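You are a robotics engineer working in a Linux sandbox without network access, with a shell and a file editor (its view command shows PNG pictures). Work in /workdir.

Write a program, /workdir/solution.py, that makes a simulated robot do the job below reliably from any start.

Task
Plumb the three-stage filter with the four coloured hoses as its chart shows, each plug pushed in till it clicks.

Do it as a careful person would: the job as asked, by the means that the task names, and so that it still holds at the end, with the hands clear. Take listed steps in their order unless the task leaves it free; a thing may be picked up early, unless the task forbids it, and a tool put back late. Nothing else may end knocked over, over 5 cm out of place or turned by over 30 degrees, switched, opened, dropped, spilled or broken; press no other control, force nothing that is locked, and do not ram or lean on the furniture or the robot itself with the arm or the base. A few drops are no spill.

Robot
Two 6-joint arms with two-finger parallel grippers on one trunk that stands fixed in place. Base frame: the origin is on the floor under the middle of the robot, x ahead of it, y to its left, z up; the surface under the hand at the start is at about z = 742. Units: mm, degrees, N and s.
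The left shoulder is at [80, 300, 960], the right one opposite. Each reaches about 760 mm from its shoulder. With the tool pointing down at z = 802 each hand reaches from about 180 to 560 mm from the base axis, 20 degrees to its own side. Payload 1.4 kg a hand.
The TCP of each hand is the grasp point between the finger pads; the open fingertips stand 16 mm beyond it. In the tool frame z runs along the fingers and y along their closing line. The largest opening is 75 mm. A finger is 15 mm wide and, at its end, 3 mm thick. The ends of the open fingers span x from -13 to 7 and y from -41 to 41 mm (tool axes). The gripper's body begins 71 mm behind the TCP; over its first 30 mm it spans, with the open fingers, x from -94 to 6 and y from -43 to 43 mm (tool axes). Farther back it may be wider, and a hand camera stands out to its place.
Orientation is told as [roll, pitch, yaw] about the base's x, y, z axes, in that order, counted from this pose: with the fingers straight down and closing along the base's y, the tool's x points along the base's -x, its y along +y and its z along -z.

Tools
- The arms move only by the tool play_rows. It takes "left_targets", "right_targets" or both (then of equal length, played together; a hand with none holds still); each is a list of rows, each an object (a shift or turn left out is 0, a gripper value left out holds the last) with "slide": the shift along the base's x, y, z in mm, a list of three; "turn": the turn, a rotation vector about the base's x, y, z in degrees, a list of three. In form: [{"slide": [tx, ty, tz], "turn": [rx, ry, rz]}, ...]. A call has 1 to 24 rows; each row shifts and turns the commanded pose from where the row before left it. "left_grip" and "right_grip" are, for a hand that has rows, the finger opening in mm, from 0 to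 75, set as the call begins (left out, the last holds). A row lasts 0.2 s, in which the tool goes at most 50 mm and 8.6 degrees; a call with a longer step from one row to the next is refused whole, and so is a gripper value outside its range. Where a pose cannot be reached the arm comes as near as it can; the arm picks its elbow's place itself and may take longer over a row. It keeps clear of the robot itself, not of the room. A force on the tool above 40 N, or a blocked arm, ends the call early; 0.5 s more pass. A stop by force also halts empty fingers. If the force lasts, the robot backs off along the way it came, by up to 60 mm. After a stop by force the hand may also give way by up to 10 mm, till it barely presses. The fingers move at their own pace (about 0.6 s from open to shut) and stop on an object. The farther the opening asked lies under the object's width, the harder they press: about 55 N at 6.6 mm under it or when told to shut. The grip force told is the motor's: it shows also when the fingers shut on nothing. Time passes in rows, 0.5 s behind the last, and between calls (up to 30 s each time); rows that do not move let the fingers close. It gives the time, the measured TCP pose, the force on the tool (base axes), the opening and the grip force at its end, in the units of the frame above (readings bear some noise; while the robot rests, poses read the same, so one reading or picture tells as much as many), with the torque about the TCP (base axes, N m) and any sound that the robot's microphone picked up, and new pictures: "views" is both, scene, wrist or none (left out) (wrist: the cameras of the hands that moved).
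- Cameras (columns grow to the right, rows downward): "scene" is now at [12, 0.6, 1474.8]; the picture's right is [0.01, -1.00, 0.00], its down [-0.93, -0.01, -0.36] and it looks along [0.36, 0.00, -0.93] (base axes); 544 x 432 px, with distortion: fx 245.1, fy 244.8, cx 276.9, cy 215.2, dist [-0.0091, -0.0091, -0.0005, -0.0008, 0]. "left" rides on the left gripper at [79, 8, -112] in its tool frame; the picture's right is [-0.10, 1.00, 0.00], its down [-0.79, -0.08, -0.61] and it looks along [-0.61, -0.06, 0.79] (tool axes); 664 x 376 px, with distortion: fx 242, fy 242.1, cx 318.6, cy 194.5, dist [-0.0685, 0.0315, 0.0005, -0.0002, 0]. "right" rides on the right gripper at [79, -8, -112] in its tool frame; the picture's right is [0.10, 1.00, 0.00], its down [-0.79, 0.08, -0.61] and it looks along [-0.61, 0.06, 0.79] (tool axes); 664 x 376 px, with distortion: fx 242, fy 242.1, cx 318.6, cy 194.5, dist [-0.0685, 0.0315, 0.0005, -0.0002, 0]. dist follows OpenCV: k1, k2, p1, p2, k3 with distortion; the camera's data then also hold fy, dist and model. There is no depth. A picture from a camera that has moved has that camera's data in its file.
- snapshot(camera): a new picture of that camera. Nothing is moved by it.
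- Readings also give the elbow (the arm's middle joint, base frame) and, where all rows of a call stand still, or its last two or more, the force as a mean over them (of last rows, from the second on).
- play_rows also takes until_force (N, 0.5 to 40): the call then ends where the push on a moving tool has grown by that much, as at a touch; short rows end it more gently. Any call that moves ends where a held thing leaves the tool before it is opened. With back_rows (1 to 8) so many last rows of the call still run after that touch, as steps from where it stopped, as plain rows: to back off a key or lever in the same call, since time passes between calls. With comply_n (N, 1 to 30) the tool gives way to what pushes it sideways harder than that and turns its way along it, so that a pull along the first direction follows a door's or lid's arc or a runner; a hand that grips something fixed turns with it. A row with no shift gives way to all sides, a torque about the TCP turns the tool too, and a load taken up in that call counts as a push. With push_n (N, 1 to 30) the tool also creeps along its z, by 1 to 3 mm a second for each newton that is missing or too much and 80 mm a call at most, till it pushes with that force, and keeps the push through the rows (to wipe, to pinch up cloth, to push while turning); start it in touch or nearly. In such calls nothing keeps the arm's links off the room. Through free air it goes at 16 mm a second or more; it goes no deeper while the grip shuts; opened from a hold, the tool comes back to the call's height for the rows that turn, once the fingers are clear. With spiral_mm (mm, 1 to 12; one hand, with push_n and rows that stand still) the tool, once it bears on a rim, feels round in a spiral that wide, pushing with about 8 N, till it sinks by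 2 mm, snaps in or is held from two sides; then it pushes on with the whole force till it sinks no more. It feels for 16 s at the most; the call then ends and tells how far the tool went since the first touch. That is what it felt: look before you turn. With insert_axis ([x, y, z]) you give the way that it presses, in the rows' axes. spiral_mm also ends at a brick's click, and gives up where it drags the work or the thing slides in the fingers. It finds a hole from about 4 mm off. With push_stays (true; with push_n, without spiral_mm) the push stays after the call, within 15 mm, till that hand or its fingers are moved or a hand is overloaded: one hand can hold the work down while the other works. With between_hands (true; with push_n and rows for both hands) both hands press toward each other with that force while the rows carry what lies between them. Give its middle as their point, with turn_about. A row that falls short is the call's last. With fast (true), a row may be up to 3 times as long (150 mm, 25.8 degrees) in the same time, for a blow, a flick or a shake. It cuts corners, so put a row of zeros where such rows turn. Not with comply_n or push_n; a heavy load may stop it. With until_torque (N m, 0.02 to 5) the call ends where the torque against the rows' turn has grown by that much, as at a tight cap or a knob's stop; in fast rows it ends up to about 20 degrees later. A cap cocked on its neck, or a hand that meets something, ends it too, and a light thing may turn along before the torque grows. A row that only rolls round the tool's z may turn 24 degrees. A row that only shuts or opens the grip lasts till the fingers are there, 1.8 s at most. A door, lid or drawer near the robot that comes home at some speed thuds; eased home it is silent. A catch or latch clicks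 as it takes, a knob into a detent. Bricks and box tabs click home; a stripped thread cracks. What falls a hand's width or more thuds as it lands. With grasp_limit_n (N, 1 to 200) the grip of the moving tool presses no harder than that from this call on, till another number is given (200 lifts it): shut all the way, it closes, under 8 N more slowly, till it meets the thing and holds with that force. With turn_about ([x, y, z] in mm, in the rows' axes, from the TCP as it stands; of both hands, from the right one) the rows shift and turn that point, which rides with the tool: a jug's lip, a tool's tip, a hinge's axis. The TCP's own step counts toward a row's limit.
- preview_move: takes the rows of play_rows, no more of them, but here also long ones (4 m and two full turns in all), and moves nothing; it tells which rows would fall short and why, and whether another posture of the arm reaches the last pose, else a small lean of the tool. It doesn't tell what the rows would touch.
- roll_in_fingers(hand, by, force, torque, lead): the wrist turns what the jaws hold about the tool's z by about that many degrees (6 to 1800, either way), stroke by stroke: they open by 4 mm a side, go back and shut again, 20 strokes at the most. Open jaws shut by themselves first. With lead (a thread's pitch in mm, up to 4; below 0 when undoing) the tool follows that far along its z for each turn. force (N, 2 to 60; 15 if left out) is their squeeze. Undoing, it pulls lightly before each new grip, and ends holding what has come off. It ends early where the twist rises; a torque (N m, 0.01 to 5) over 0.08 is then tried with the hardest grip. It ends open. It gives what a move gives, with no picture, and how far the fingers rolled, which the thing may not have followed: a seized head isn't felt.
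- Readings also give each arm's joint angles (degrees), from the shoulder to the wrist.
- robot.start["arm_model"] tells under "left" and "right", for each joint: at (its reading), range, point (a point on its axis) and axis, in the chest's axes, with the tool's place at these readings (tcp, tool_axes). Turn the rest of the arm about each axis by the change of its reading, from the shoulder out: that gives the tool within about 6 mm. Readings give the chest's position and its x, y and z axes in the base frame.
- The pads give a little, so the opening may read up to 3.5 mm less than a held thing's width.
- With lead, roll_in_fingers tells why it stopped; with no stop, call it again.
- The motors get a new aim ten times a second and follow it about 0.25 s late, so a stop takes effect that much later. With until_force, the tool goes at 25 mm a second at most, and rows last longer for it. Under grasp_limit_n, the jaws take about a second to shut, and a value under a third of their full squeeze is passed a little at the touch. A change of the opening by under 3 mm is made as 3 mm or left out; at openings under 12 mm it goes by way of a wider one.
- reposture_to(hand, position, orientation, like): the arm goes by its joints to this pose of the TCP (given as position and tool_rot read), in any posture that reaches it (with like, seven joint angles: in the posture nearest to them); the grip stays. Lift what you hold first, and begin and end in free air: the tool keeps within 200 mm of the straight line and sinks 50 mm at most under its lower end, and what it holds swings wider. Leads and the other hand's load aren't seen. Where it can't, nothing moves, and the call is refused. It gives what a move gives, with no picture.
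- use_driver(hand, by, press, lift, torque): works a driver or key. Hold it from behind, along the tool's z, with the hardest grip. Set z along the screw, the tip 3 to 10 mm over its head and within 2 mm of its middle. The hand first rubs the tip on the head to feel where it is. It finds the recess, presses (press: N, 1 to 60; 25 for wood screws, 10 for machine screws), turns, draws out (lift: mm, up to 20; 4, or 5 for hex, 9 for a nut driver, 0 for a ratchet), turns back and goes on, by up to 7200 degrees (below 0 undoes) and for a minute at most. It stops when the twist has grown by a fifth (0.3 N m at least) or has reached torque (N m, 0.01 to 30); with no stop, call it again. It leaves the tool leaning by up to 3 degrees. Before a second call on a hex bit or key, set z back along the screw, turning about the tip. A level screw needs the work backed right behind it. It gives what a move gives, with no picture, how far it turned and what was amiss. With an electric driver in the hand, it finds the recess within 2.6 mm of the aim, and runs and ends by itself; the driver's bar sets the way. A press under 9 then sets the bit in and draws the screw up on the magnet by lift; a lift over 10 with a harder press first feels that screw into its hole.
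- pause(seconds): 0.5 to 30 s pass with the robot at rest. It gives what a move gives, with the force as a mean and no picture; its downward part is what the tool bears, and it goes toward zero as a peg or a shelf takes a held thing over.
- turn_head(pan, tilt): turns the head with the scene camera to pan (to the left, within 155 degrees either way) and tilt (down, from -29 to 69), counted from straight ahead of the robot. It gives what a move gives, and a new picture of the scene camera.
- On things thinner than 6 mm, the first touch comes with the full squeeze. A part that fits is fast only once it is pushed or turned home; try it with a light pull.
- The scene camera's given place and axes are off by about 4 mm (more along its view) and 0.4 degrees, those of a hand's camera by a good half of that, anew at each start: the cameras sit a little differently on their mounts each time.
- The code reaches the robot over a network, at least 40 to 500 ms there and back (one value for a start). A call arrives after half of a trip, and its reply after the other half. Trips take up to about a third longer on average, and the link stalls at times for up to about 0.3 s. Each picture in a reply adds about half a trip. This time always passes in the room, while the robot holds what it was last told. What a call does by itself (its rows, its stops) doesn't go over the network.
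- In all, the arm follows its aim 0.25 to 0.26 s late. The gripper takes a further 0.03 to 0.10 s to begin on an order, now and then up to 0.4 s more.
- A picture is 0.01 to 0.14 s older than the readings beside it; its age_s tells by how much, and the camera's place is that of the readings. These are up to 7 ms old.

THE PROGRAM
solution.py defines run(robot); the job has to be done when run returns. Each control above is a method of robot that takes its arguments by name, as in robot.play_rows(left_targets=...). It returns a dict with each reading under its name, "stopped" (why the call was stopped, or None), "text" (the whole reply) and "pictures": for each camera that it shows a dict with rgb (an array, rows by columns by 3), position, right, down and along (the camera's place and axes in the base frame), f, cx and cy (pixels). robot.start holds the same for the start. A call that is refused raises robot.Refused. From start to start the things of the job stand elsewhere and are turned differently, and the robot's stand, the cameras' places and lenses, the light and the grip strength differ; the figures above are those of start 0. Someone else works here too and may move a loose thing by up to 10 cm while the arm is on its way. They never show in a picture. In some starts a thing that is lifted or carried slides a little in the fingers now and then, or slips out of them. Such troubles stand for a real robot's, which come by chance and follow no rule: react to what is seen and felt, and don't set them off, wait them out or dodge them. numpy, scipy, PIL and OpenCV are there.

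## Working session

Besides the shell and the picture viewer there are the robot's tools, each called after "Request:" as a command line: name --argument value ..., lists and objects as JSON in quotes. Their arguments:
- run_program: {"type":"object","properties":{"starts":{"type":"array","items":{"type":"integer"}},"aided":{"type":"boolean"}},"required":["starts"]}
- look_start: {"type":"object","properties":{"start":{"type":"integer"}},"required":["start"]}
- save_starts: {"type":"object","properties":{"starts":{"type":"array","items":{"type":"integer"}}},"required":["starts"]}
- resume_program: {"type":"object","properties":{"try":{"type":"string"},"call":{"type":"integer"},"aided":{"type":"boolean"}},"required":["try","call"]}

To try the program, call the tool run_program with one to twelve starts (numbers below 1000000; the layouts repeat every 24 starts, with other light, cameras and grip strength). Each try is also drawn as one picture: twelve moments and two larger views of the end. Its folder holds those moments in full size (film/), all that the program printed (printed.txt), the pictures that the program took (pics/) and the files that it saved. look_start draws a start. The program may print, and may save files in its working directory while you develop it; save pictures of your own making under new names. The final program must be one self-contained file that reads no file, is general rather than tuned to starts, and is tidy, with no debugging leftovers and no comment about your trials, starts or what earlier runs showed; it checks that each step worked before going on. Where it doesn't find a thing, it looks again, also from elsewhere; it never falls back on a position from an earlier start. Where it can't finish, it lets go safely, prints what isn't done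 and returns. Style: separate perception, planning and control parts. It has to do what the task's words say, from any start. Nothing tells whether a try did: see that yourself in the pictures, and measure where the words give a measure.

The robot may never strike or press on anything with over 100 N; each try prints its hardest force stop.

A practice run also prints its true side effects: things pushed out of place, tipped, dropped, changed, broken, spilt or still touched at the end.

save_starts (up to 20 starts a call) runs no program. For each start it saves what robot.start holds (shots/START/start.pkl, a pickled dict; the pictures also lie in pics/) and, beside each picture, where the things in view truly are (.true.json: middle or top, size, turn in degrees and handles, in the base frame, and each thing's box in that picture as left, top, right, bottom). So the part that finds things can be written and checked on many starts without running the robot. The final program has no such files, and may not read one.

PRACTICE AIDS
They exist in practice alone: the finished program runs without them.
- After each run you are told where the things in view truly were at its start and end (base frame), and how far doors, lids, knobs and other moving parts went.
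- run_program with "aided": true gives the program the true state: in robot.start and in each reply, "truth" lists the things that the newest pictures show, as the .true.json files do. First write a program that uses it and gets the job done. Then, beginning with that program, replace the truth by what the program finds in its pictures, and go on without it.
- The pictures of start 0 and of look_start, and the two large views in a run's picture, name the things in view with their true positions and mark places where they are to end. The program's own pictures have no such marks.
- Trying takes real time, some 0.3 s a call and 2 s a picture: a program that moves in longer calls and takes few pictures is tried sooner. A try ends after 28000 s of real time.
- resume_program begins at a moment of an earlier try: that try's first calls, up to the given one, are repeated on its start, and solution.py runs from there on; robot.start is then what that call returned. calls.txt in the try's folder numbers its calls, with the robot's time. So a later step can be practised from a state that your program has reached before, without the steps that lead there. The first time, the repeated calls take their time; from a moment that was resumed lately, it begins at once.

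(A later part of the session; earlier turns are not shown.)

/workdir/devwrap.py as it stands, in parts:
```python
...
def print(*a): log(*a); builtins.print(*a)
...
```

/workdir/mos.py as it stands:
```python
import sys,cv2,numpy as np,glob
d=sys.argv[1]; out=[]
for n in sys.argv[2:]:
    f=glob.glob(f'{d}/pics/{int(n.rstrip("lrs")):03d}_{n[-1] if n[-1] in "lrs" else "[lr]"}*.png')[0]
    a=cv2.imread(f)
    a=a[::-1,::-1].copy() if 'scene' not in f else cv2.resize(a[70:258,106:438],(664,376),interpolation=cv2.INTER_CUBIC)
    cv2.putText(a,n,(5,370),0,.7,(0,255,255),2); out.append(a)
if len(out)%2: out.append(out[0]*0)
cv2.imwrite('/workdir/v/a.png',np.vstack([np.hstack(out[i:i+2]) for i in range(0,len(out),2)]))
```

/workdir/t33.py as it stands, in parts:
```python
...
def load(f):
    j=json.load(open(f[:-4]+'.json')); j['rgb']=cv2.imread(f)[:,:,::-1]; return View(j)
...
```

```bash
cd /workdir && rm -f v/a.png && python mos.py runs/031_start4822 319l 322l 327l 329l 333l 341l 343s 345l && sed -n 1270,1560p solution.py
```

```text
VIEWPOINTS = ((0, 0, 0, 18), (45, 0, 0, 12), (10, 80, -18, 18), (10, -80, 18, 18))   # back, aside, yaw, lean
SEARCH = ((0, 0), (0, 1.8), (0, -1.8), (1.8, 0), (-1.8, 0))                          # round a port, y and z


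class Setback(Exception):
    """A step went wrong in a way that a new look and another try may mend."""


class Hand:
    """An arm with its camera and the plug that it holds (in tool axes)."""

    def __init__(self, robot, side, locator, plugged):
        self.arm, self.sign = Arm(robot, side), SIDES[side]
        self.locator, self.plugged = locator, plugged
        self.colour = self.held = self.grasp = None
        self.resting = False

    def look(self):
        view = self.arm.picture()
        if self.locator.locate(view, self.plugged):
            self.arm.correct(view)
        return view

    def go(self, *poses, **options):
        self.resting = False
        if not self.arm.move(*poses, **options):
            raise Setback('the hand met something' if self.arm.stopped else 'a place is out of reach')

    def overhead(self):
        """The pose straight over the hand from which it can travel."""
        pose = self.arm.pose
        return pose.moved(Z * max(0.0, OVER_LOOPS - pose.p[2]))

    def own_side(self, y):
        """The nearest y at which the hand works with ease."""
        middle = self.arm.frame.p[1]
        return self.sign * max(self.sign * (y + middle), -85) - middle

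    def rest(self):
        """Go out of the other hand's way and out of the head's view. Tells whether it got there."""
        if not self.resting:
            rest = self.arm.frame.inverse() @ Pose((260, 520 * self.sign, 980), hand_axes(40 * self.sign, 25))
            self.resting = self.arm.move(self.overhead(), rest) or self.arm.swing_to(rest)
        return self.resting

    def go_to_look(self, x, y, yaw, lean, z=OVER_LOOPS):
        """Take the open hand over a place, leaning it more where the wrist asks for that."""
        x = max(x, NEAREST_LOOK - self.arm.frame.p[0])
        poses = [Pose((x, self.own_side(y), z), hand_axes(yaw, lean + more)) for more in range(0, 30, 3)]
        self.go(self.overhead(), next(filter(self.arm.reaches, poses), poses[-1]), grip=75)

    def survey(self, colour, place, count):
        """Look down on a place, from elsewhere too, till so many plugs of a colour are seen."""
        best = None, []
        for back, aside, yaw, lean in VIEWPOINTS:
            self.go_to_look(min(place[0] - 30, -150) - back, place[1] + aside, yaw, lean)
            view = self.look()
            plugs = find_plugs(view, colour)[:count] if view.located else []
            if len(plugs) > len(best[1]):
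                best = view, plugs
            if len(plugs) == count:
                break
        return best

    def look_down(self, y):
        """A view straight down on where the hoses' bends lie."""
        self.go_to_look(-185, y, 0, -5)
        return self.arm.picture()

    def find_again(self, colour, plug, survey):
        """The plug as it is seen from just over it."""
        view = self.look()
        found = find_plugs(view, colour) + [fit_plug([view], colour, plug, on_table, (9, 6, 3, 2, 2))]
        found = [p for p in found if p.score > 0.45 and p.direction @ plug.direction > 0.88
                 and np.linalg.norm(plug.frame().into(p.centre) / SAME_PLUG) < 1]
        if not found:
            raise Setback('the plug is no longer where it was seen')
        if view.located:
            both = refine_plug([survey, view], colour, found[0])
            if both.score > 0.65 and both.lowest() > TABLE_Z - 4.5:
                return both
        return found[0]

    def pick(self, colour, plug, grasp, survey):
        arm = self.arm
        pose, raised = grasp.pose(plug)
        self.go(self.overhead(), pose.moved(Z * (OVER_LOOPS - pose.p[2])), grip=grasp.opening)
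        self.go(pose.moved(Z * (HOVER + 25)), pace=2 * CAREFUL)
        run_up = arm.run_up(pose, -Z, 20)
        for _ in range(3):
            arm.come_to(pose.moved(Z * HOVER), run_up, CAREFUL)
            if arm.stopped:
                raise Setback('the hand met something')
            plug = self.find_again(colour, plug, survey)
            while grasp.lean > 5 and arm.meets_robot(grasp.pose(plug)[0]):
                grasp = grasp._replace(lean=grasp.lean - 2)
            pose, raised = grasp.pose(plug)
            if np.linalg.norm(arm.pose.p - pose.p - Z * HOVER) < 6:
                break
        low = pose.moved(-Z * min(raised, 2.5))
        arm.come_to(low, run_up)
        short = arm.pose.p[2] - low.p[2]
        if arm.stopped or short > 9:
            raise Setback('a finger came down on something')
        arm.move(arm.pose.moved(Z * (max(short, 0) + 2.5)), pace=SLOW)
        seen = plug.carried(arm.pose.inverse())
        arm.grip(0)
        self.colour, self.grasp = colour, grasp
        self.held = Plug(seen.centre * (1, 0, 1), seen.direction * (1, 0, 1))
        self.check_hold()
        self.go(arm.pose.moved(Z * 45), pace=CAREFUL)
        self.see_held()

    def holds(self):
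        return HOLD_GAP[0] < self.arm.gap < HOLD_GAP[1]

    def check_hold(self):
        if not self.holds():
            raise Setback(f'the fingers hold no plug (opening {self.arm.gap:.0f} mm)')

    def see_held(self):
        """Renew how the plug sits in the fingers; gives the place of its tip."""
        self.check_hold()
        view = self.look()
        held = find_held(view, self.colour, self.arm.pose, self.held)
        if held.score < 0.35:
            raise Setback('the plug is not seen in the fingers')
        aside = float(np.clip(held.at(GRASP_AT)[1], -3, 3))
        self.arm.centre_camera(aside)
        self.held = Plug(held.centre - aside * Y, held.direction, held.score)
        return self.tip()

    def tip(self):
        return self.arm.pose.out(self.held.at(TIP))

    def bring(self, *places, pace=CAREFUL):
        """Take the held plug by way of these places."""
        self.go(*[hand_for(self.held, place) for place in places], pace=pace)
        self.check_hold()

    def carry(self, y, z):
        """Lift the plug to a height, turn it toward the filter and take it sideways."""
        start = self.own_side(self.tip()[1])
        self.bring(pointing_in(CARRY_X, start, z), pointing_in(CARRY_X, y, z), pace=1.5 * CAREFUL)

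    def lower(self, *places):
        """Lay the plug on the table under the last of these places."""
        self.bring(*places)
        self.look()
        self.bring(Plug((*places[-1].centre[:2], TABLE_Z + BODY_R + 4), places[-1].direction))
        self.let_go()

    def set_down(self, y):
        """Lay the plug down pointing at the filter, far enough from the robot to be taken again."""
        x = float(np.clip(NEAREST_TIP - self.arm.frame.p[0], CARRY_X, -40))
        self.lower(pointing_in(CARRY_X, y, TABLE_Z + 90), pointing_in(x, y, TABLE_Z + 60))

    def let_go(self):
        self.arm.grip(max(32, self.arm.gap))
        self.held = None
        self.arm.move(self.arm.pose.moved((-6, 0, 40)), pace=CAREFUL)

    def line_up(self, tip, run_up, within):
        """Bring the held plug's tip to a place, the plug square to the filter."""
        arm = self.arm
        for _ in range(3):
            axes = hand_for(self.held, pointing_in(*tip)).R
            for _ in range(4):
                arm.come_to(Pose(tip - axes @ self.held.at(TIP), axes), run_up)
                if arm.stopped or np.linalg.norm((self.tip() - tip)[1:]) < within:
                    break
            off = self.see_held() - tip
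            if np.linalg.norm(off[1:]) < 1.3 * within and abs(off[0]) < 4:
                break

    def touch_face(self, spot, run_up):
        """Touch the filter's face with the tip, which tells how far the plug stands out of the fingers."""
        self.line_up(spot - 6 * X, run_up, 2.0)
        push = Push(self.arm)
        push.to(3.5, 10, 3)
        tip = self.see_held()
        sight = self.held.at(TIP) - self.arm.camera.p
        slide = -sight * np.clip(tip[0], -10, 10) / (self.arm.pose.R @ sight)[0]
        self.held = Plug(self.held.centre + slide, self.held.direction)
        push.ease(10)

    def insert(self, port):
        """Put the held plug into a port, push it home and let go. Tells whether it clicked."""
        if self.grasp.lean > MOST_LEAN:
            raise Setback('the plug is held too flat to be aimed')
        mouth = np.array([0.0, PORT_Y[port], 0.0])
        self.bring(pointing_in(*mouth + (-30, 0, 8)))
        self.see_held()
        run_up = self.arm.run_up(hand_for(self.held, pointing_in(*mouth)), X, 12)
        for aside, up in SEARCH:
            self.touch_face(mouth + 11 * Z, run_up)
            touched = self.held
            self.line_up(mouth + (-4, aside, up), run_up, 0.9)
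            self.arm.heard = ''
            push = Push(self.arm)
            push.to(2, 7, 2)
            push.to(10, 10)
            depth = self.depth_in(mouth)
            if ENTERED < depth < STAYS_IN:
                push.thrust(THRUSTS[0] - 2)
                depth = max(self.depth_in(mouth), self.arm.pose.out(touched.at(TIP))[0])
            if depth > STAYS_IN or self.clicked():
                self.press(push)
                if self.clicked() or self.depth_in(mouth) > STAYS_IN:
                    push.ease(3)
                    self.let_go()
                    return self.clicked()
            push.ease(12)
        raise Setback('the plug did not go into its port')

    def depth_in(self, mouth):
        """How deep the held plug is seen to be in the port that opens there."""
        off = self.see_held() - mouth
        return off[0] if np.linalg.norm(off[1:]) < BESIDE_PORT else 0.0

    def clicked(self):
        return 'snap' in self.arm.heard or 'click' in self.arm.heard

    def press(self, push):
        """Push harder and harder till the plug clicks."""
        for force in THRUSTS:
            if not self.clicked():
                push.thrust(force)

    def take_in_port(self, port, lean):
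        """Grip a plug that sits in its port."""
        arm = self.arm
        pose, _ = Grasp(lean, 0, 15, 15).pose(plug_in_port(port, 11))
        self.go(self.overhead(), pose.moved((-8, 0, OVER_LOOPS)), grip=30)
        run_up = arm.run_up(pose, -Z, 20)
        arm.come_to(pose.moved(Z * 35), run_up, CAREFUL)
        self.look()
        arm.come_to(pose, run_up)
        arm.grip(0)
        arm.heard = ''
        if not self.holds():
            self.let_go()
            raise Setback('the plug is not in its port')

    def press_home(self, port):
        """Take a plug that sits in its port anew, with flatter fingers, and push it home. Tells whether it clicked."""
        self.take_in_port(port, FLAT_LEAN)
        push = Push(self.arm)
        self.press(push)
        push.ease(3)
        self.let_go()
        return self.clicked()

    def pull_out(self, colour, port):
        self.take_in_port(port, BEST_LEAN)
        self.colour, self.held = colour, plug_in_port(port).carried(self.arm.pose.inverse())
        pull = Push(self.arm)
        for force in THRUSTS[:4]:
            pull.thrust(-force)
            if self.see_held()[0] < 0:
                return pull.ease(10)
        pull.ease(-3)
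        self.let_go()
        raise Setback('the plug does not come out of its port')

    def recover(self, place=None):
        """After a setback: lay what is held down, at this place if there is one, and open the fingers."""
        try:
            if self.held is not None and self.holds() and self.arm.pose.p[2] > TABLE_Z + 35:
                _, y, z = self.tip()
                self.bring(pointing_in(CARRY_X, y, z))
                if place is not None and self.arm.reaches(hand_for(self.held, place)):
                    self.lower(Plug(place.centre + 45 * Z, place.direction))
                else:
                    self.set_down(y if place is None else place.centre[1])
        except Setback as setback:
            print(f'Letting go: {setback}.')
        if self.held is not None or self.arm.gap < 20:
            self.let_go()


# ---------------------------------------------------------------- the job

TABLE_HEIGHT = 742
HEAD_TURNS = ((0, 60), (14, 64), (-14, 64), (0, 68))
MOST_STEPS, MOST_PRESSES, MOST_UNHOOKINGS, MOST_SETBACKS = 60, 3, 4, 4


class Job:
    def __init__(self, robot):
        self.robot = robot
```

View /workdir/v/a.png

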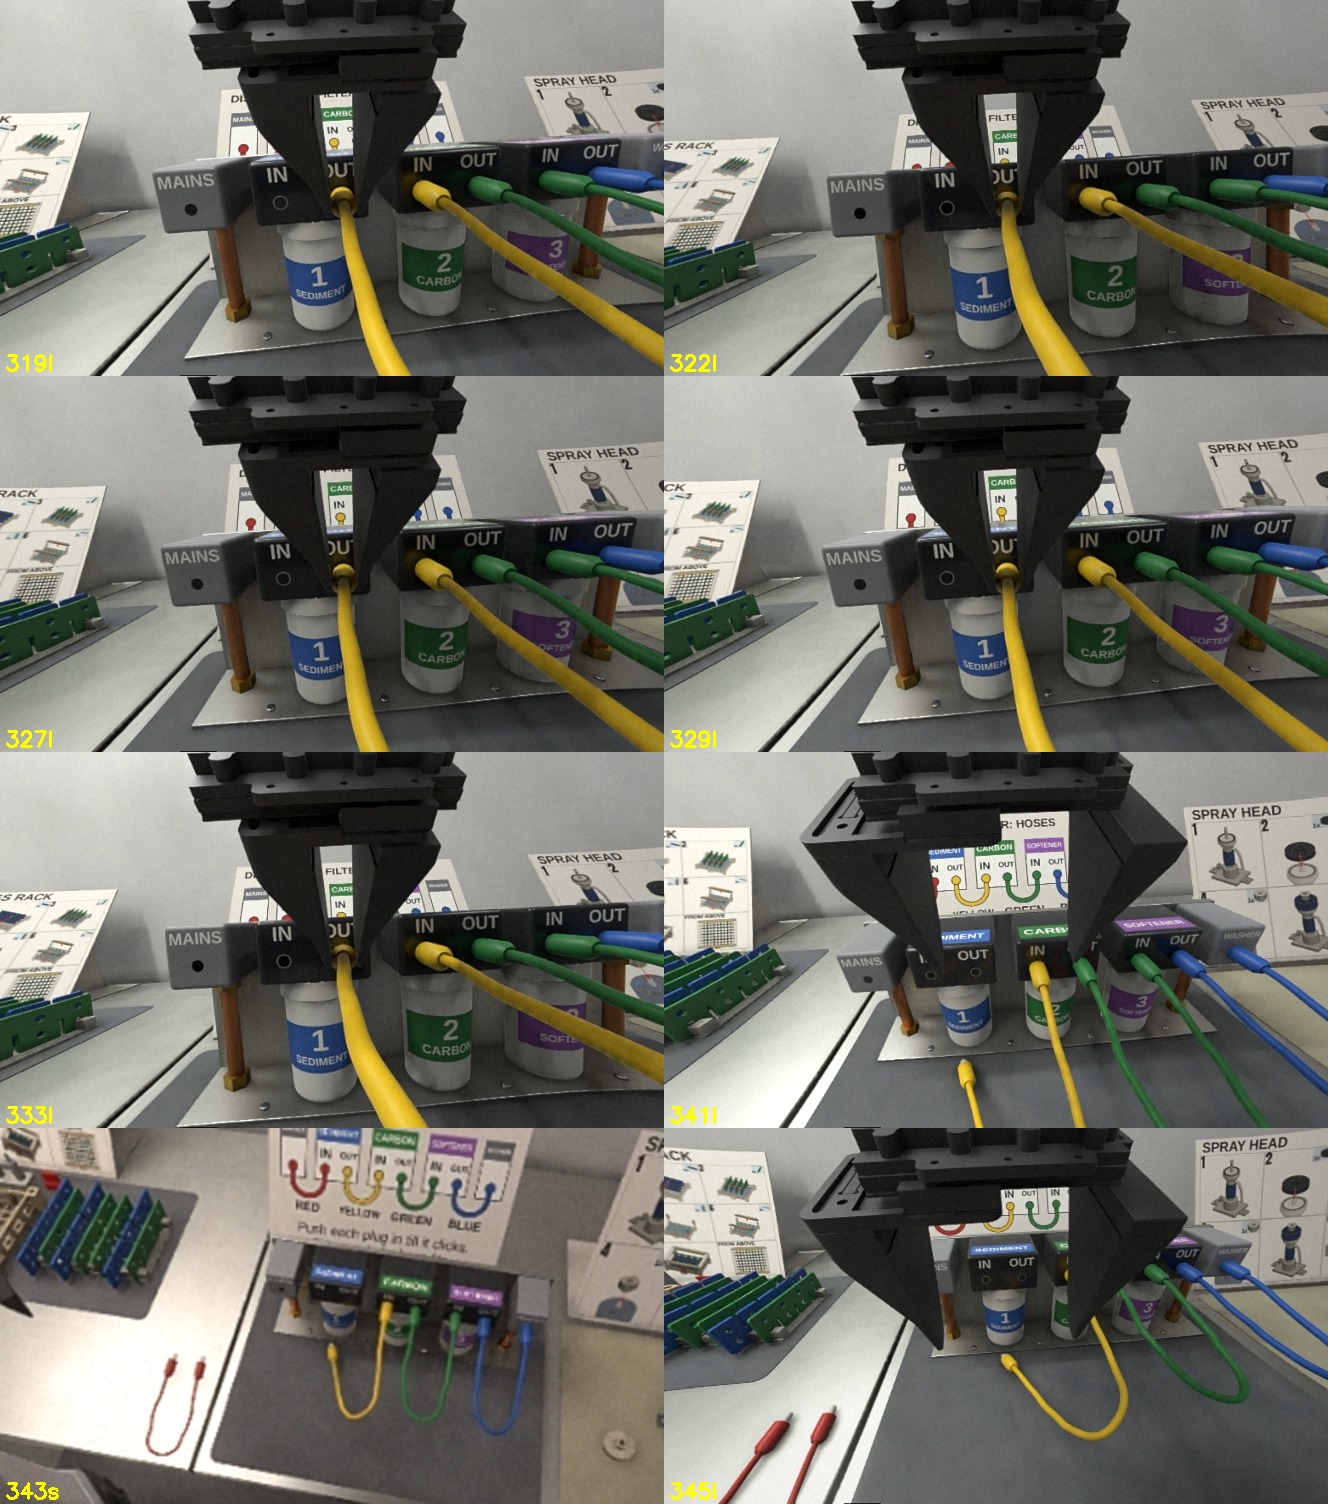

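```bash
cd /workdir && rm -f v/a.png && python - <<'E'
import cv2,numpy as np,glob,json
out=[]
for n in (307,309,312,319,322,327,329,333):
    a=cv2.imread(f'runs/031_start4822/pics/{n}_left.png')[::-1,::-1]
    c=cv2.resize(a[140:250,290:400],(330,330),interpolation=cv2.INTER_CUBIC)
    c=np.clip(c.astype(float)*1.5,0,255).astype(np.uint8)
    cv2.putText(c,str(n),(5,320),0,.7,(0,255,255),2); out.append(c)
    j=json.load(open(f'runs/031_start4822/pics/{n}_left.json')); print(n,{k:j[k] for k in j if k in('position','t','age_s')})
cv2.imwrite('v/a.png',np.vstack([np.hstack(out[:4]),np.hstack(out[4:])]))
E
sed -n 1224,1270p solution.py; grep -n "HOLD_GAP\|STAYS_IN\|ENTERED\|BESIDE_PORT\|^TIP\|THRUSTS =" solution.py | head -20; sed -n 75,102p solution.py; sed -n 400,470p runs/031_start4822/calls.txt | tr '\n' ';'
```

```text
307 {'position': [287.3, 94.4, 920.7], 'age_s': 0.047}
309 {'position': [286.1, 92.8, 922.5], 'age_s': 0.053}
312 {'position': [301.0, 94.7, 924.6], 'age_s': 0.053}
319 {'position': [292.8, 93.5, 920.3], 'age_s': 0.03}
322 {'position': [288.3, 87.7, 903.0], 'age_s': 0.053}
327 {'position': [290.3, 87.0, 924.1], 'age_s': 0.031}
329 {'position': [294.2, 90.1, 928.6], 'age_s': 0.031}
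333 {'position': [287.2, 87.7, 904.3], 'age_s': 0.037}
class Push:
    """A straight push toward the filter. Each soft joint is told to lead by what its share
    of the load bends it, so the hand neither tilts nor bears sideways."""

    def __init__(self, arm):
        self.arm, self.way, self.joints = arm, arm.frame.R @ X, arm.joints
        self.start = self.aim = arm.chain.pose(arm.joints)
        self.force = 0.0

    @property
    def advance(self):
        return (self.arm.chain.pose(self.arm.joints).p - self.start.p) @ self.way

    def ramp(self, start, end):
        return list(np.linspace(start, end, int(abs(end - start) / 4.5) + 2)[1:])

    def play(self, forces, advance, pace):
        chain = self.arm.chain
        joints = chain.solve(self.start.moved(advance * self.way), self.joints)
        path = [self.aim] + [chain.pose(joints + chain.lead(joints, force * self.way)) for force in forces]
        self.aim, self.force = path[-1], forces[-1]
        if not self.arm.play(path, pace):
            self.aim, self.force = chain.pose(self.arm.joints), 0.0

    def to(self, force, advance, pace=2 * SLOW):
        """Push with this force, the hand being so far ahead of where it began."""
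        self.play(self.ramp(self.force, force), advance, pace)

    def thrust(self, force):
        """Push (or pull) hard for two seconds. It is let off within the call, or the arm counts as blocked."""
        forces = self.ramp(self.force, force) + [force] * 10 + self.ramp(force, 8 * np.sign(force))
        self.play(forces, self.advance, 45)

    def ease(self, back):
        self.to(0, self.advance - back, CAREFUL)


# ---------------------------------------------------------------- control: what a hand does

HOVER = 30
NEAREST_LOOK, NEAREST_TIP = 228, 392        # base frame: of a hand that looks, and of a plug that is laid down
HOLD_GAP = (12.0, 17.5)
SAME_PLUG = (24, 14, 14)                    # how far off a plug may be seen again: along, aside and up
ENTERED, STAYS_IN, NEARLY_HOME, HOME = 2.4, 6.0, 10.5, 12.0     # how deep a plug is in its port, mm
BESIDE_PORT = 7.5                           # a tip that is seen so far off a port's axis is not in it
THRUSTS = (17, 22, 26, 28.5, 31, 34)        # N
VIEWPOINTS = ((0, 0, 0, 18), (45, 0, 0, 12), (10, 80, -18, 18), (10, -80, 18, 18))   # back, aside, yaw, lean
1265:HOLD_GAP = (12.0, 17.5)
1267:ENTERED, STAYS_IN, NEARLY_HOME, HOME = 2.4, 6.0, 10.5, 12.0     # how deep a plug is in its port, mm
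1268:BESIDE_PORT = 7.5                           # a tip that is seen so far off a port's axis is not in it
1269:THRUSTS = (17, 22, 26, 28.5, 31, 34)        # N
1384:        return HOLD_GAP[0] < self.arm.gap < HOLD_GAP[1]
1473:            if ENTERED < depth < STAYS_IN:
1476:            if depth > STAYS_IN or self.clicked():
1478:                if self.clicked() or self.depth_in(mouth) > STAYS_IN:
1488:        return off[0] if np.linalg.norm(off[1:]) < BESIDE_PORT else 0.0
# The filter's frame: origin on the front faces, in the middle of the row of
# ports; x into the filter, y to the left, z up.

PORT_Y = (190, 127, 83, 22, -22, -83, -127, -190)
PORT_HEIGHT = 127.5
TABLE_Z = -PORT_HEIGHT
HEAD_TOP, LID_LABEL_X = 30, 19
FILTER_REACH, HOSE_REACH = 620, 220
HOSE_FIELD = (-330, -5), (-480, 480)
STAGES = (('SEDIMENT', 'blue', 105), ('CARBON', 'green', 0), ('SOFTENER', 'purple', -105))
CANISTER_X, CANISTER_R = 36.0, 29.6
HOSE_COLOURS = ('red', 'yellow', 'green', 'blue')
HUES = dict(red=1, yellow=46, green=131, blue=217, purple=286)

# A plug's outline as (place along its axis from its middle, radius).
BODY = ((-22.5, 4.8), (-17.0, 8.0), (8.7, 8.0), (9.5, 7.2))
STEM = ((9.5, 4.0), (20.0, 4.0), (22.5, 2.6))
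REAR, SHOULDER, TIP = BODY[0][0], BODY[-1][0], STEM[-1][0]
BODY_R, HOSE_R = 8.0, 3.0
GRASP_AT = -12

# The gripper in tool axes: its housing, and a finger from its inner face outward.
HOUSING = np.array([(x, y, z) for x in (-94, 8) for y in (-43, 43) for z in (-90, -64)]
                   + [(x, y, -130) for x in (-80, -8) for y in (-25, 25)], float)
FINGER = np.array([(6, 0, 16), (6, 3, 16), (-13, 0, 16), (-13, 3, 16), (8, 21, -47), (6, 24, -64),
                   (6, 0, -64), (-84, 0, -64), (-84, 22, -64)], float)


400 628.0 s play_rows;401 628.1 s snapshot;402 630.6 s play_rows;403 631.4 s play_rows;404 632.4 s play_rows;405 633.8 s play_rows;406 633.9 s snapshot;407 637.2 s play_rows;408 638.6 s play_rows;409 638.7 s snapshot;410 640.7 s play_rows;411 640.8 s snapshot;412 643.9 s play_rows;413 644.0 s snapshot;414 645.4 s play_rows;415 647.2 s play_rows;416 648.8 s play_rows;417 649.0 s snapshot;418 650.8 s play_rows;419 652.5 s play_rows;420 652.6 s snapshot;421 654.6 s play_rows;422 654.8 s snapshot;423 657.6 s play_rows;424 659.4 s play_rows;425 659.5 s snapshot;426 663.7 s play_rows;427 668.0 s play_rows;428 669.4 s play_rows;429 670.4 s play_rows;430 671.6 s play_rows;431 675.2 s play_rows;432 675.3 s snapshot;433 677.6 s play_rows;434 677.7 s snapshot;435 679.9 s play_rows;436 681.3 s play_rows;437 682.7 s play_rows;438 682.8 s snapshot;439 685.6 s play_rows;440 686.5 s play_rows;441 687.5 s play_rows;442 688.9 s play_rows;443 689.0 s snapshot;444 693.5 s play_rows;445 695.8 s play_rows;446 697.2 s play_rows;447 697.5 s snapshot;448 700.2 s play_rows;449 700.3 s snapshot;450 703.3 s play_rows;451 703.4 s snapshot;452 704.9 s play_rows;453 706.6 s play_rows;454 708.1 s play_rows;455 708.2 s snapshot;456 711.0 s play_rows;457 712.8 s play_rows;458 712.9 s snapshot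;459 716.7 s play_rows;460 721.0 s play_rows;461 725.6 s play_rows;462 727.0 s play_rows;463 728.0 s play_rows;464 729.2 s play_rows;465 731.0 s play_rows;466 731.2 s snapshot;467 734.0 s play_rows;468 735.5 s play_rows;469 736.9 s play_rows;470 737.0 s snapshot;
```

View /workdir/v/a.png

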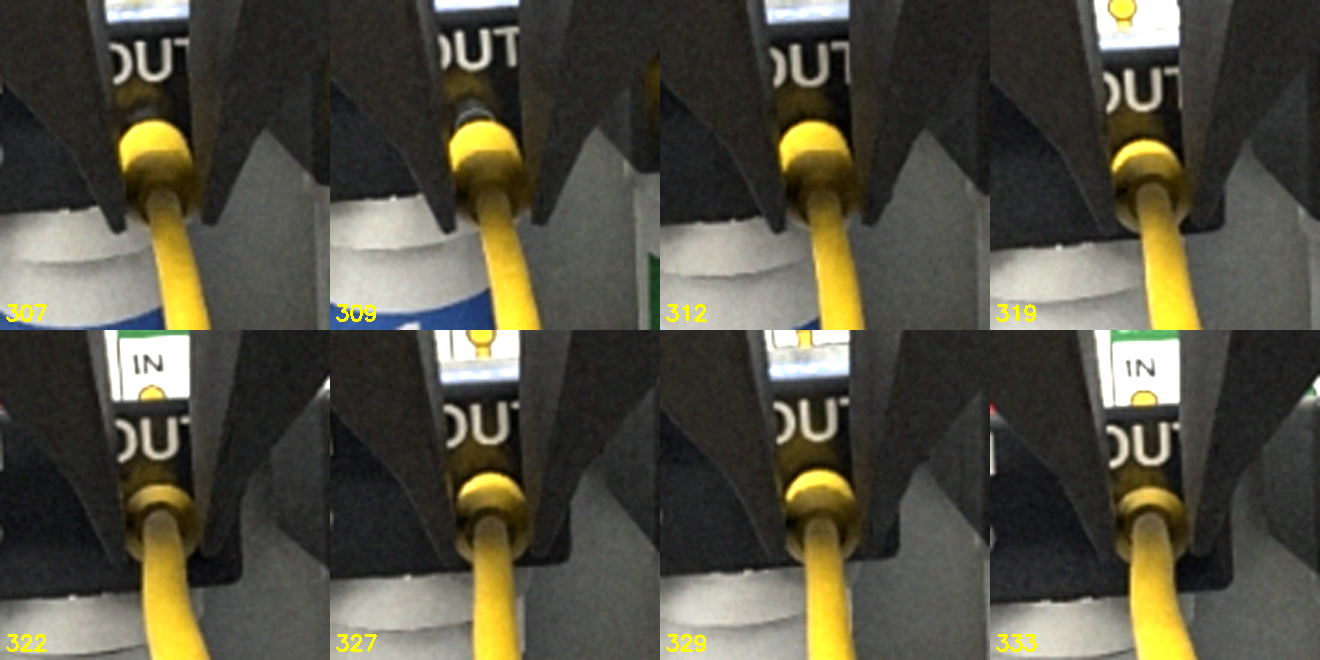

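```bash
cd /workdir && sed -n 219,290p solution.py; sed -n 612,645p solution.py; sed -n 758,812p solution.py; sed -n 952,1000p solution.py; sed -n 1100,1222p solution.py; cat runs/031_start4822/pics/319_left.json; ls; cat build.py
```

```text
class View:
    """A picture, its lens, and the pose of its camera in the frame that is worked in."""

    def __init__(self, picture, pose=None):
        self.rgb = np.ascontiguousarray(picture['rgb'])
        self.height, self.width = self.rgb.shape[:2]
        self.focal = np.array([picture['f'], picture.get('fy', picture['f'])], float)
        self.middle = np.array([picture['cx'], picture['cy']], float)
        self.dist = np.array(picture.get('dist', np.zeros(5)), float)
        axes = np.array([picture['right'], picture['down'], picture['along']], float).T
        self.pose = pose or Pose(picture['position'], Rotation.from_matrix(axes).as_matrix())
        self.hidden = np.zeros((self.height, self.width), bool)
        self.located = False
        self.balanced = white_balanced(self.rgb)
        red, green, blue = np.moveaxis(self.balanced, 2, 0)
        self.chroma = (red - (green + blue) / 2, (green - blue) * 0.866)
        self.white = self.balanced.min(axis=2)
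        self.purities = {}

    def strength(self, colour):
        """How much of this colour each pixel holds, in grey levels."""
        c, s = np.cos(np.radians(HUES[colour])), np.sin(np.radians(HUES[colour]))
        along = self.chroma[0] * c + self.chroma[1] * s
        aside = np.abs(self.chroma[1] * c - self.chroma[0] * s)
        return np.maximum(along - 1.5 * np.maximum(aside - 0.2 * np.abs(along), 0), 0).astype(np.float32)

    def purity(self, colour, floor=6):
        """The part of each pixel's brightness that is of this colour; dark pixels count as floor brighter."""
        if (colour, floor) not in self.purities:
            strength = cv2.GaussianBlur(self.strength(colour), (0, 0), 0.6)
            level = cv2.GaussianBlur(self.balanced.max(axis=2), (0, 0), 0.6)
            self.purities[colour, floor] = strength / (level + floor)
        return self.purities[colour, floor]

    def share(self, colour):
        """How surely each pixel is of this colour (0 to 1), whatever the shade."""
        return np.clip((self.purity(colour, 15) - 0.16) / 0.2, 0, 1)

    def project(self, points, pose=None):
        q = (pose or self.pose).into(points)
        n = np.clip(q[..., :2] / np.maximum(q[..., 2:], 1.0), -2.5, 2.5)
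        x, y = n[..., 0], n[..., 1]
        k1, k2, p1, p2, k3 = self.dist
        r2 = x * x + y * y
        radial = 1 + r2 * (k1 + r2 * (k2 + r2 * k3))
        bent = np.stack([x * radial + 2 * p1 * x * y + p2 * (r2 + 2 * x * x),
                         y * radial + p1 * (r2 + 2 * y * y) + 2 * p2 * x * y], axis=-1)
        return bent * self.focal + self.middle

    def rays(self, pixels):
        lens = np.array([[self.focal[0], 0, self.middle[0]], [0, self.focal[1], self.middle[1]], [0, 0, 1]])
        n = cv2.undistortPoints(np.asarray(pixels, float).reshape(-1, 1, 2), lens, self.dist).reshape(-1, 2)
        d = np.c_[n, np.ones(len(n))] @ self.pose.R.T
        return d / np.linalg.norm(d, axis=1, keepdims=True)

    def at_height(self, pixels, z):
        d = self.rays(pixels)
        return self.pose.p + d * ((z - self.pose.p[2]) / np.minimum(d[:, 2:], -1e-3))

    def inside(self, pixels, border=1):
        return ((pixels >= border) & (pixels <= (self.width - 1 - border, self.height - 1 - border))).all(axis=-1)

    def hide(self, parts, pose, grow=0):
        """Mark the pixels that convex parts cover, as seen from this pose."""
        cover = np.zeros(self.hidden.shape, np.uint8)
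        for corners in parts:
            hull = cv2.convexHull(np.round(self.project(corners, pose)).astype(np.int32))
            cv2.fillConvexPoly(cover, hull, 1)
        self.hidden |= cv2.dilate(cover, np.ones((2 * grow + 1,) * 2, np.uint8)) > 0


def sample(image, pixels):
        weight = np.clip((peak - 4) / 22, 0, 1) * (1.0 if points is BODY_POINTS else 0.7)
        parts.append((local, normals, pixels + (offsets[best] + 0.5 * shift)[:, None] * normals, weight))
    return [np.concatenate(column) for column in zip(*parts)] if parts else None


def fit_plug(views, colour, plug, belief, reaches=(5, 3, 2, 2)):
    """Lay the plug's outline on its edges in the views. belief(plug) gives the weighted
    misfits against what is known otherwise. The score is the part of the outline that fits."""
    for reach in reaches:
        seen = [(view, edges_of(view, colour, plug, reach)) for view in views]
        seen = [(view, edges) for view, edges in seen if edges is not None]
        if sum(len(edges[0]) for _, edges in seen) < 8:
            return Plug(plug.centre, plug.direction, 0.0)
        start = plug.frame()
        placed = lambda v: Pose(start.p + v[:3], start.R @ turn((0, v[3], v[4])))

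        def offsets(frame):
            return np.concatenate([np.sum((view.project(frame.out(local)) - pixels) * normals, axis=1)
                                   for view, (local, normals, pixels, _) in seen])

        weights = np.concatenate([edges[3] for _, edges in seen])
        slack = 0.3 * reach

        def misfit(v):
            frame = placed(v)
            off = offsets(frame) / slack
            return np.r_[weights * np.sign(off) * np.sqrt(np.log1p(off ** 2)), belief(Plug(frame.p, frame.R[:, 0]))]

        frame = placed(least_squares(misfit, np.zeros(5), method='lm', max_nfev=60).x)
        plug = Plug(frame.p, frame.R[:, 0], float(np.mean((np.abs(offsets(frame)) < 1.0) & (weights > 0.15))))
    return plug


def resting_height(rise):
        room.append(widths[np.argmax(blocked)] if blocked.any() else widths[-1])
    return tuple(room)


def fit_held(view, colour, tool, held):
    """The plug between the fingers, in tool axes. One view hardly shows how far off its tip is, so that is kept."""
    expected = held.carried(tool)
    sight = unit_vector(expected.at(TIP) - view.pose.p)

    def belief(plug):
        off = plug.at(TIP) - expected.at(TIP)
        return np.r_[off / 5, off @ sight / 0.2, plug.direction @ tool.R[:, 1] / 0.02,
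                     (plug.direction - expected.direction) / 0.12]

    hidden, view.hidden = view.hidden, np.zeros_like(view.hidden)
    plug = fit_plug([view], colour, expected, belief, (7, 5, 3, 2, 2))
    view.hidden = hidden
    return plug.carried(tool.inverse())


def find_held(view, colour, tool, held):
    """Like fit_held, but it also finds a plug that has slid or tipped between the fingers."""
    best = fit_held(view, colour, tool, held)
    if best.score < 0.6:
        up = np.cross(held.direction, Y)
        for along, lift, tilt in ((0, 4, 0), (0, -4, 0), (0, 0, 14), (0, 0, -14), (7, 0, 0), (-7, 0, 0),
                                  (0, 0, 28), (0, 0, -28)):
            direction = turn(Y * tilt) @ held.direction
            guess = Plug(held.at(GRASP_AT + along) + lift * up - GRASP_AT * direction, direction)
            other = fit_held(view, colour, tool, guess)
            if other.score > best.score + 0.1:
                best = other
    return best


def plug_in_port(port, depth=TIP - SHOULDER):
    return Plug((depth - TIP, PORT_Y[port], 0), X)


def depth_in_port(view, colour, port):
    """How deep a plug of this colour is in a port: 0 where there is none, None where the view doesn't tell."""
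    home = plug_in_port(port)
    pixels = view.project(np.array([home.at(s) + w * Y for s in (-16, -9, -2, 4) for w in (-3, 0, 3)]))
    if not view.located or not view.inside(pixels, 6).all() or sample(view.hidden.astype(np.float32), pixels).any():
        return None
    if sample(view.share(colour), pixels).mean() < 0.4:
        return 0.0
    belief = lambda p: np.r_[(p.at(SHOULDER) - home.at(SHOULDER)) / (5, 0.5, 0.5), (p.direction - X) / 0.04]
    plug = fit_plug([view], colour, home, belief)
    return plug.at(TIP)[0] if plug.score > 0.5 else None


# ---------------------------------------------------------------- perception: hoses that lie across each other

Crossing = namedtuple('Crossing', 'upper lower place')
# ---------------------------------------------------------------- planning: how a plug is held

PINCH = np.array([-1.0, 0.0, 9.0])              # tool axes: where a plug's axis should pass between the pads
LEAST_LEAN, BEST_LEAN, MOST_LEAN = 28, 35, 42   # of the fingers for putting a plug in, from square to it
FLAT_LEAN = 55                                  # for pressing a plug home, or taking it from close by the filter
OVER_LOOPS, CARRY_Z, CARRY_X = 55, 115, -72
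CAMERA_BOX = np.array([(x, y, z) for x in (63, 95) for y in (-24, 24) for z in (-128, -96)] + [(0, 0, -120)], float)
FINGER_ROOT = np.array([(x, y, -44) for x in (-92, -40) for y in (0, 25)], float)
FILTER_BERTH = 18                               # how far the hand should keep from the filter's front


class Grasp(namedtuple('Grasp', 'lean roll left right')):
    """The hand's lean and roll against a plug, and how far to its left and right the open fingers stand."""

    @property
    def opening(self):
        return self.left + self.right

    def pose(self, plug):
        """The hand's pose, raised as far as the table asks, and by how much it was raised."""
        frame = plug.frame()
        axes = frame.R @ hand_axes(0, self.lean, self.roll)
        pose = Pose(plug.at(GRASP_AT) - axes @ (PINCH + Y * (self.right - self.left) / 2), axes)
        up = np.cross(plug.direction, axes[:, 1])
        lowest = pose.out(np.vstack(gripper_parts(self.opening)))[:, 2].min()
        raised = max(0.0, min(TABLE_Z, plug.lowest()) + 1.5 - lowest) / up[2]
        return pose.moved(raised * up), raised


def pointing_in(x, y, z):
    """A plug that points toward the filter, with its tip at this place."""
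    return Plug((x - TIP, y, z), X)


def trailing_plug(port, free):
    """How the loose end of a hose that hangs from this port lies at ease on its free side."""
    return Plug((-92, PORT_Y[port] + 135 * free, TABLE_Z + 12), heading(50 * free, -20))


def hand_for(held, plug):
    """The upright hand's pose that brings a held plug to where this plug is."""
    lean = np.degrees(np.arctan2(held.direction[2], -held.direction[0]))
    axes = plug.frame().R @ hand_axes(0, lean)
    axes = turn(np.degrees(np.cross(axes @ held.direction, plug.direction))) @ axes
    return Pose(plug.centre - axes @ held.centre, axes)


def hose_line(one, other):
    """Points along a springy hose between two plugs, with the plugs themselves."""
        """How far the soft joints must be told to go on for the tool to push with this force."""
        return np.degrees(self.forward(joints)[1][:3].T @ force / 1000 / JOINT_STIFFNESS)


class Arm:
    """Moves one hand in the filter's frame. The motors' readings are off, so every picture
    in which the filter is recognised renews a correction from read to true pose."""

    def __init__(self, robot, side):
        self.robot, self.side, start = robot, side, robot.start
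        chest = Pose(start['chest position'], np.array(start['chest axes']).T)
        self.chain = Chain(start['arm_model'][side], chest)
        self.frame = Pose(np.zeros(3), np.eye(3))
        self.shift, self.twist = np.zeros(3), np.zeros(3)
        self.heard = ''
        self.note(start)
        self.camera = self.read.inverse() @ View(start['pictures'][side]).pose

    def note(self, reply):
        reading = lambda name: reply[f'{self.side}_{name}']
        axes = Rotation.from_euler('xyz', reading('tool_rot'), degrees=True).as_matrix() @ TOOL_DOWN
        self.read = Pose(reading('position'), axes)
        self.joints = np.array(reading('joint angles'))[self.chain.moving]
        self.gap = reading('finger_gap')
        self.stopped = reply.get('stopped')
        self.fell_short = 'out of reach' in reply.get('text', '')
        self.heard += str(reply.get('heard') or '')

    def rise(self, axes):
        """How far the twist lifts the fingers of a hand with these axes."""
        return Z * np.cross(np.radians(self.twist), WRIST_LEVER * axes[:, 2])

    @property
    def pose(self):
        read = self.frame.inverse() @ self.read
        return read.moved(self.shift + self.rise(read.R), self.twist)

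    def as_read(self, pose):
        turned = pose.moved(rotvec=-self.twist)
        return self.frame @ turned.moved(-self.shift - self.rise(turned.R))

    def joints_for(self, pose):
        return self.chain.solve(self.as_read(pose), self.joints)

    def picture(self):
        reply = self.robot.snapshot(camera=self.side)
        self.heard += str(reply.get('heard') or '')
        view = View(reply['pictures'][self.side], self.pose @ self.camera)
        view.hide(gripper_parts(self.gap), self.camera, 1)
        return view

    def correct(self, view):
        true, read = view.pose @ self.camera.inverse(), self.frame.inverse() @ self.read
        self.twist = turn_between(read.R, true.R)
        self.shift = true.p - read.p - self.rise(read.R)

    def centre_camera(self, aside):
        """Take in that the middle between the fingers is seen so far along the tool's y."""
        self.shift = self.shift + aside * self.pose.R[:, 1]
        self.camera = self.camera.moved(-aside * Y)

    def play(self, path, pace, grip=None, **options):
        """Shift the command by the steps of a path of base-frame poses. Tells whether it ran to its end."""
        rows = []
        for start, end in zip(path, path[1:]):
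            slide, swing = end.p - start.p, turn_between(start.R, end.R)
            count = int(max(np.linalg.norm(slide) / pace, np.linalg.norm(swing) / min(pace / 3, 8)) + 1)
            rows += [dict(slide=(slide / count).tolist(), turn=(swing / count).tolist())] * count
        if grip is not None:
            options[f'{self.side}_grip'] = float(grip)
        for first in range(0, len(rows), MOST_ROWS):
            self.note(self.robot.play_rows(**{f'{self.side}_targets': rows[first:first + MOST_ROWS]}, **options))
            if self.stopped or self.fell_short:
                return False
        return True

    def move(self, *poses, pace=BRISK, grip=None):
        """Go by way of these poses; a corner that is out of reach is cut. Tells whether the hand arrived."""
        for first in range(len(poses)):
            if self.play([self.read] + [self.as_read(pose) for pose in poses[first:]], pace, grip):
                return True
            if self.stopped:
                break
        return False

    def swing_to(self, pose):
        """Go by the joints, where the straight way is barred. Tells whether the hand arrived."""
        end = self.as_read(pose)
        angles = Rotation.from_matrix(end.R @ TOOL_DOWN.T).as_euler('xyz', degrees=True)
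        try:
            self.note(self.robot.reposture_to(hand=self.side, position=end.p.tolist(), orientation=angles.tolist()))
        except self.robot.Refused:
            return False
        return not self.stopped

    def grip(self, opening, **options):
        return self.play([self.read, self.read], SLOW, opening, **options)

    def run_up(self, pose, way, back):
        """For each joint, the turn with which it comes to a pose along this way."""
        end, start = self.joints_for(pose), self.joints_for(pose.moved(-back * way))
        if end is None or start is None:
            return np.zeros(6)
        return np.where(end > start, 1, -1) * np.maximum(np.abs(end - start), JOINT_PRELOAD)

    def come_to(self, pose, run_up, pace=SLOW):
        """Move so that each joint ends its way turning as in run_up. Friction then holds the hand
        back alike each time, and a second call takes out what the first one left."""
        joints = self.joints_for(pose)
        if joints is None:
            return False
        end = self.as_read(pose)
        start = self.chain.pose(joints - run_up)
        return self.play([self.read, start, start, end], pace)

    def meets_robot(self, pose):
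        x, _, z = self.as_read(pose).out(self.camera.p)
        return x < ROBOT_FRONT and z < ROBOT_TOP

    def reaches(self, pose):
        joints = self.chain.solve(self.as_read(pose), self.chain.rest)
        return self.chain.margin(joints) > JOINT_MARGIN and not self.meets_robot(pose)

{"position": [292.8, 93.5, 920.3], "right": [0.0847, 0.9933, 0.0791], "down": [0.109, -0.0881, 0.9901], "along": [0.9905, -0.0753, -0.1157], "f": 242.0, "cx": 318.6, "cy": 194.5, "fy": 242.1, "dist": [-0.0685, 0.0315, 0.0005, -0.0002, 0], "model": "radial", "age_s": 0.03}ba0.py
ba1.pkl
ba1.py
ba2.py
build.py
dev.py
devwrap.py
e0.py
e1.py
e2.py
e3.py
e4.py
e5.py
e6.py
e7.py
e8.py
e9.py
ed.py
exp_base.py
grips.py
held.py
heldS.pkl
keep
kin.py
lib.py
lint.py
marks.pkl
model4.py
mos.py
moved.py
pic.py
pics
runs
shots
solution.py
src
start0
sumr.sh
t1.py
t10.py
t11.py
t12.py
t13.py
t14.py
t15.py
t16.py
t17.py
t18.py
t19.py
t2.py
t20.py
t21.py
t22.py
t23.py
t24.py
t25.py
t26.py
t27.py
t28.py
t29.py
t3.py
t30.py
t31.py
t32.py
t33.py
t34.py
t35.py
t36.py
t37.py
t38.py
t39.py
t4.py
t40.py
t41.py
t42.py
t43.py
t44.py
t45.py
t5.py
t6.py
t7.py
t8.py
t9.py
v
import sys,glob,re
src='\n\n\n'.join(open(f).read().strip('\n') for f in sorted(glob.glob('/workdir/src/*.py')))+'\n'
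mode=sys.argv[1]
if mode=='final':
    src=''.join(l for l in src.splitlines(True) if not l.strip().startswith(('trace(','Spy.')))
else:
    src+=open('/workdir/devwrap.py').read()
    src+=open(mode).read() if mode!='dev' else '\n_run=run\ndef run(robot): _run(Spy(robot))\n'
open('/workdir/solution.py','w').write(src); compile(src,'solution.py','exec'); print(len(src.splitlines()),'lines')
```

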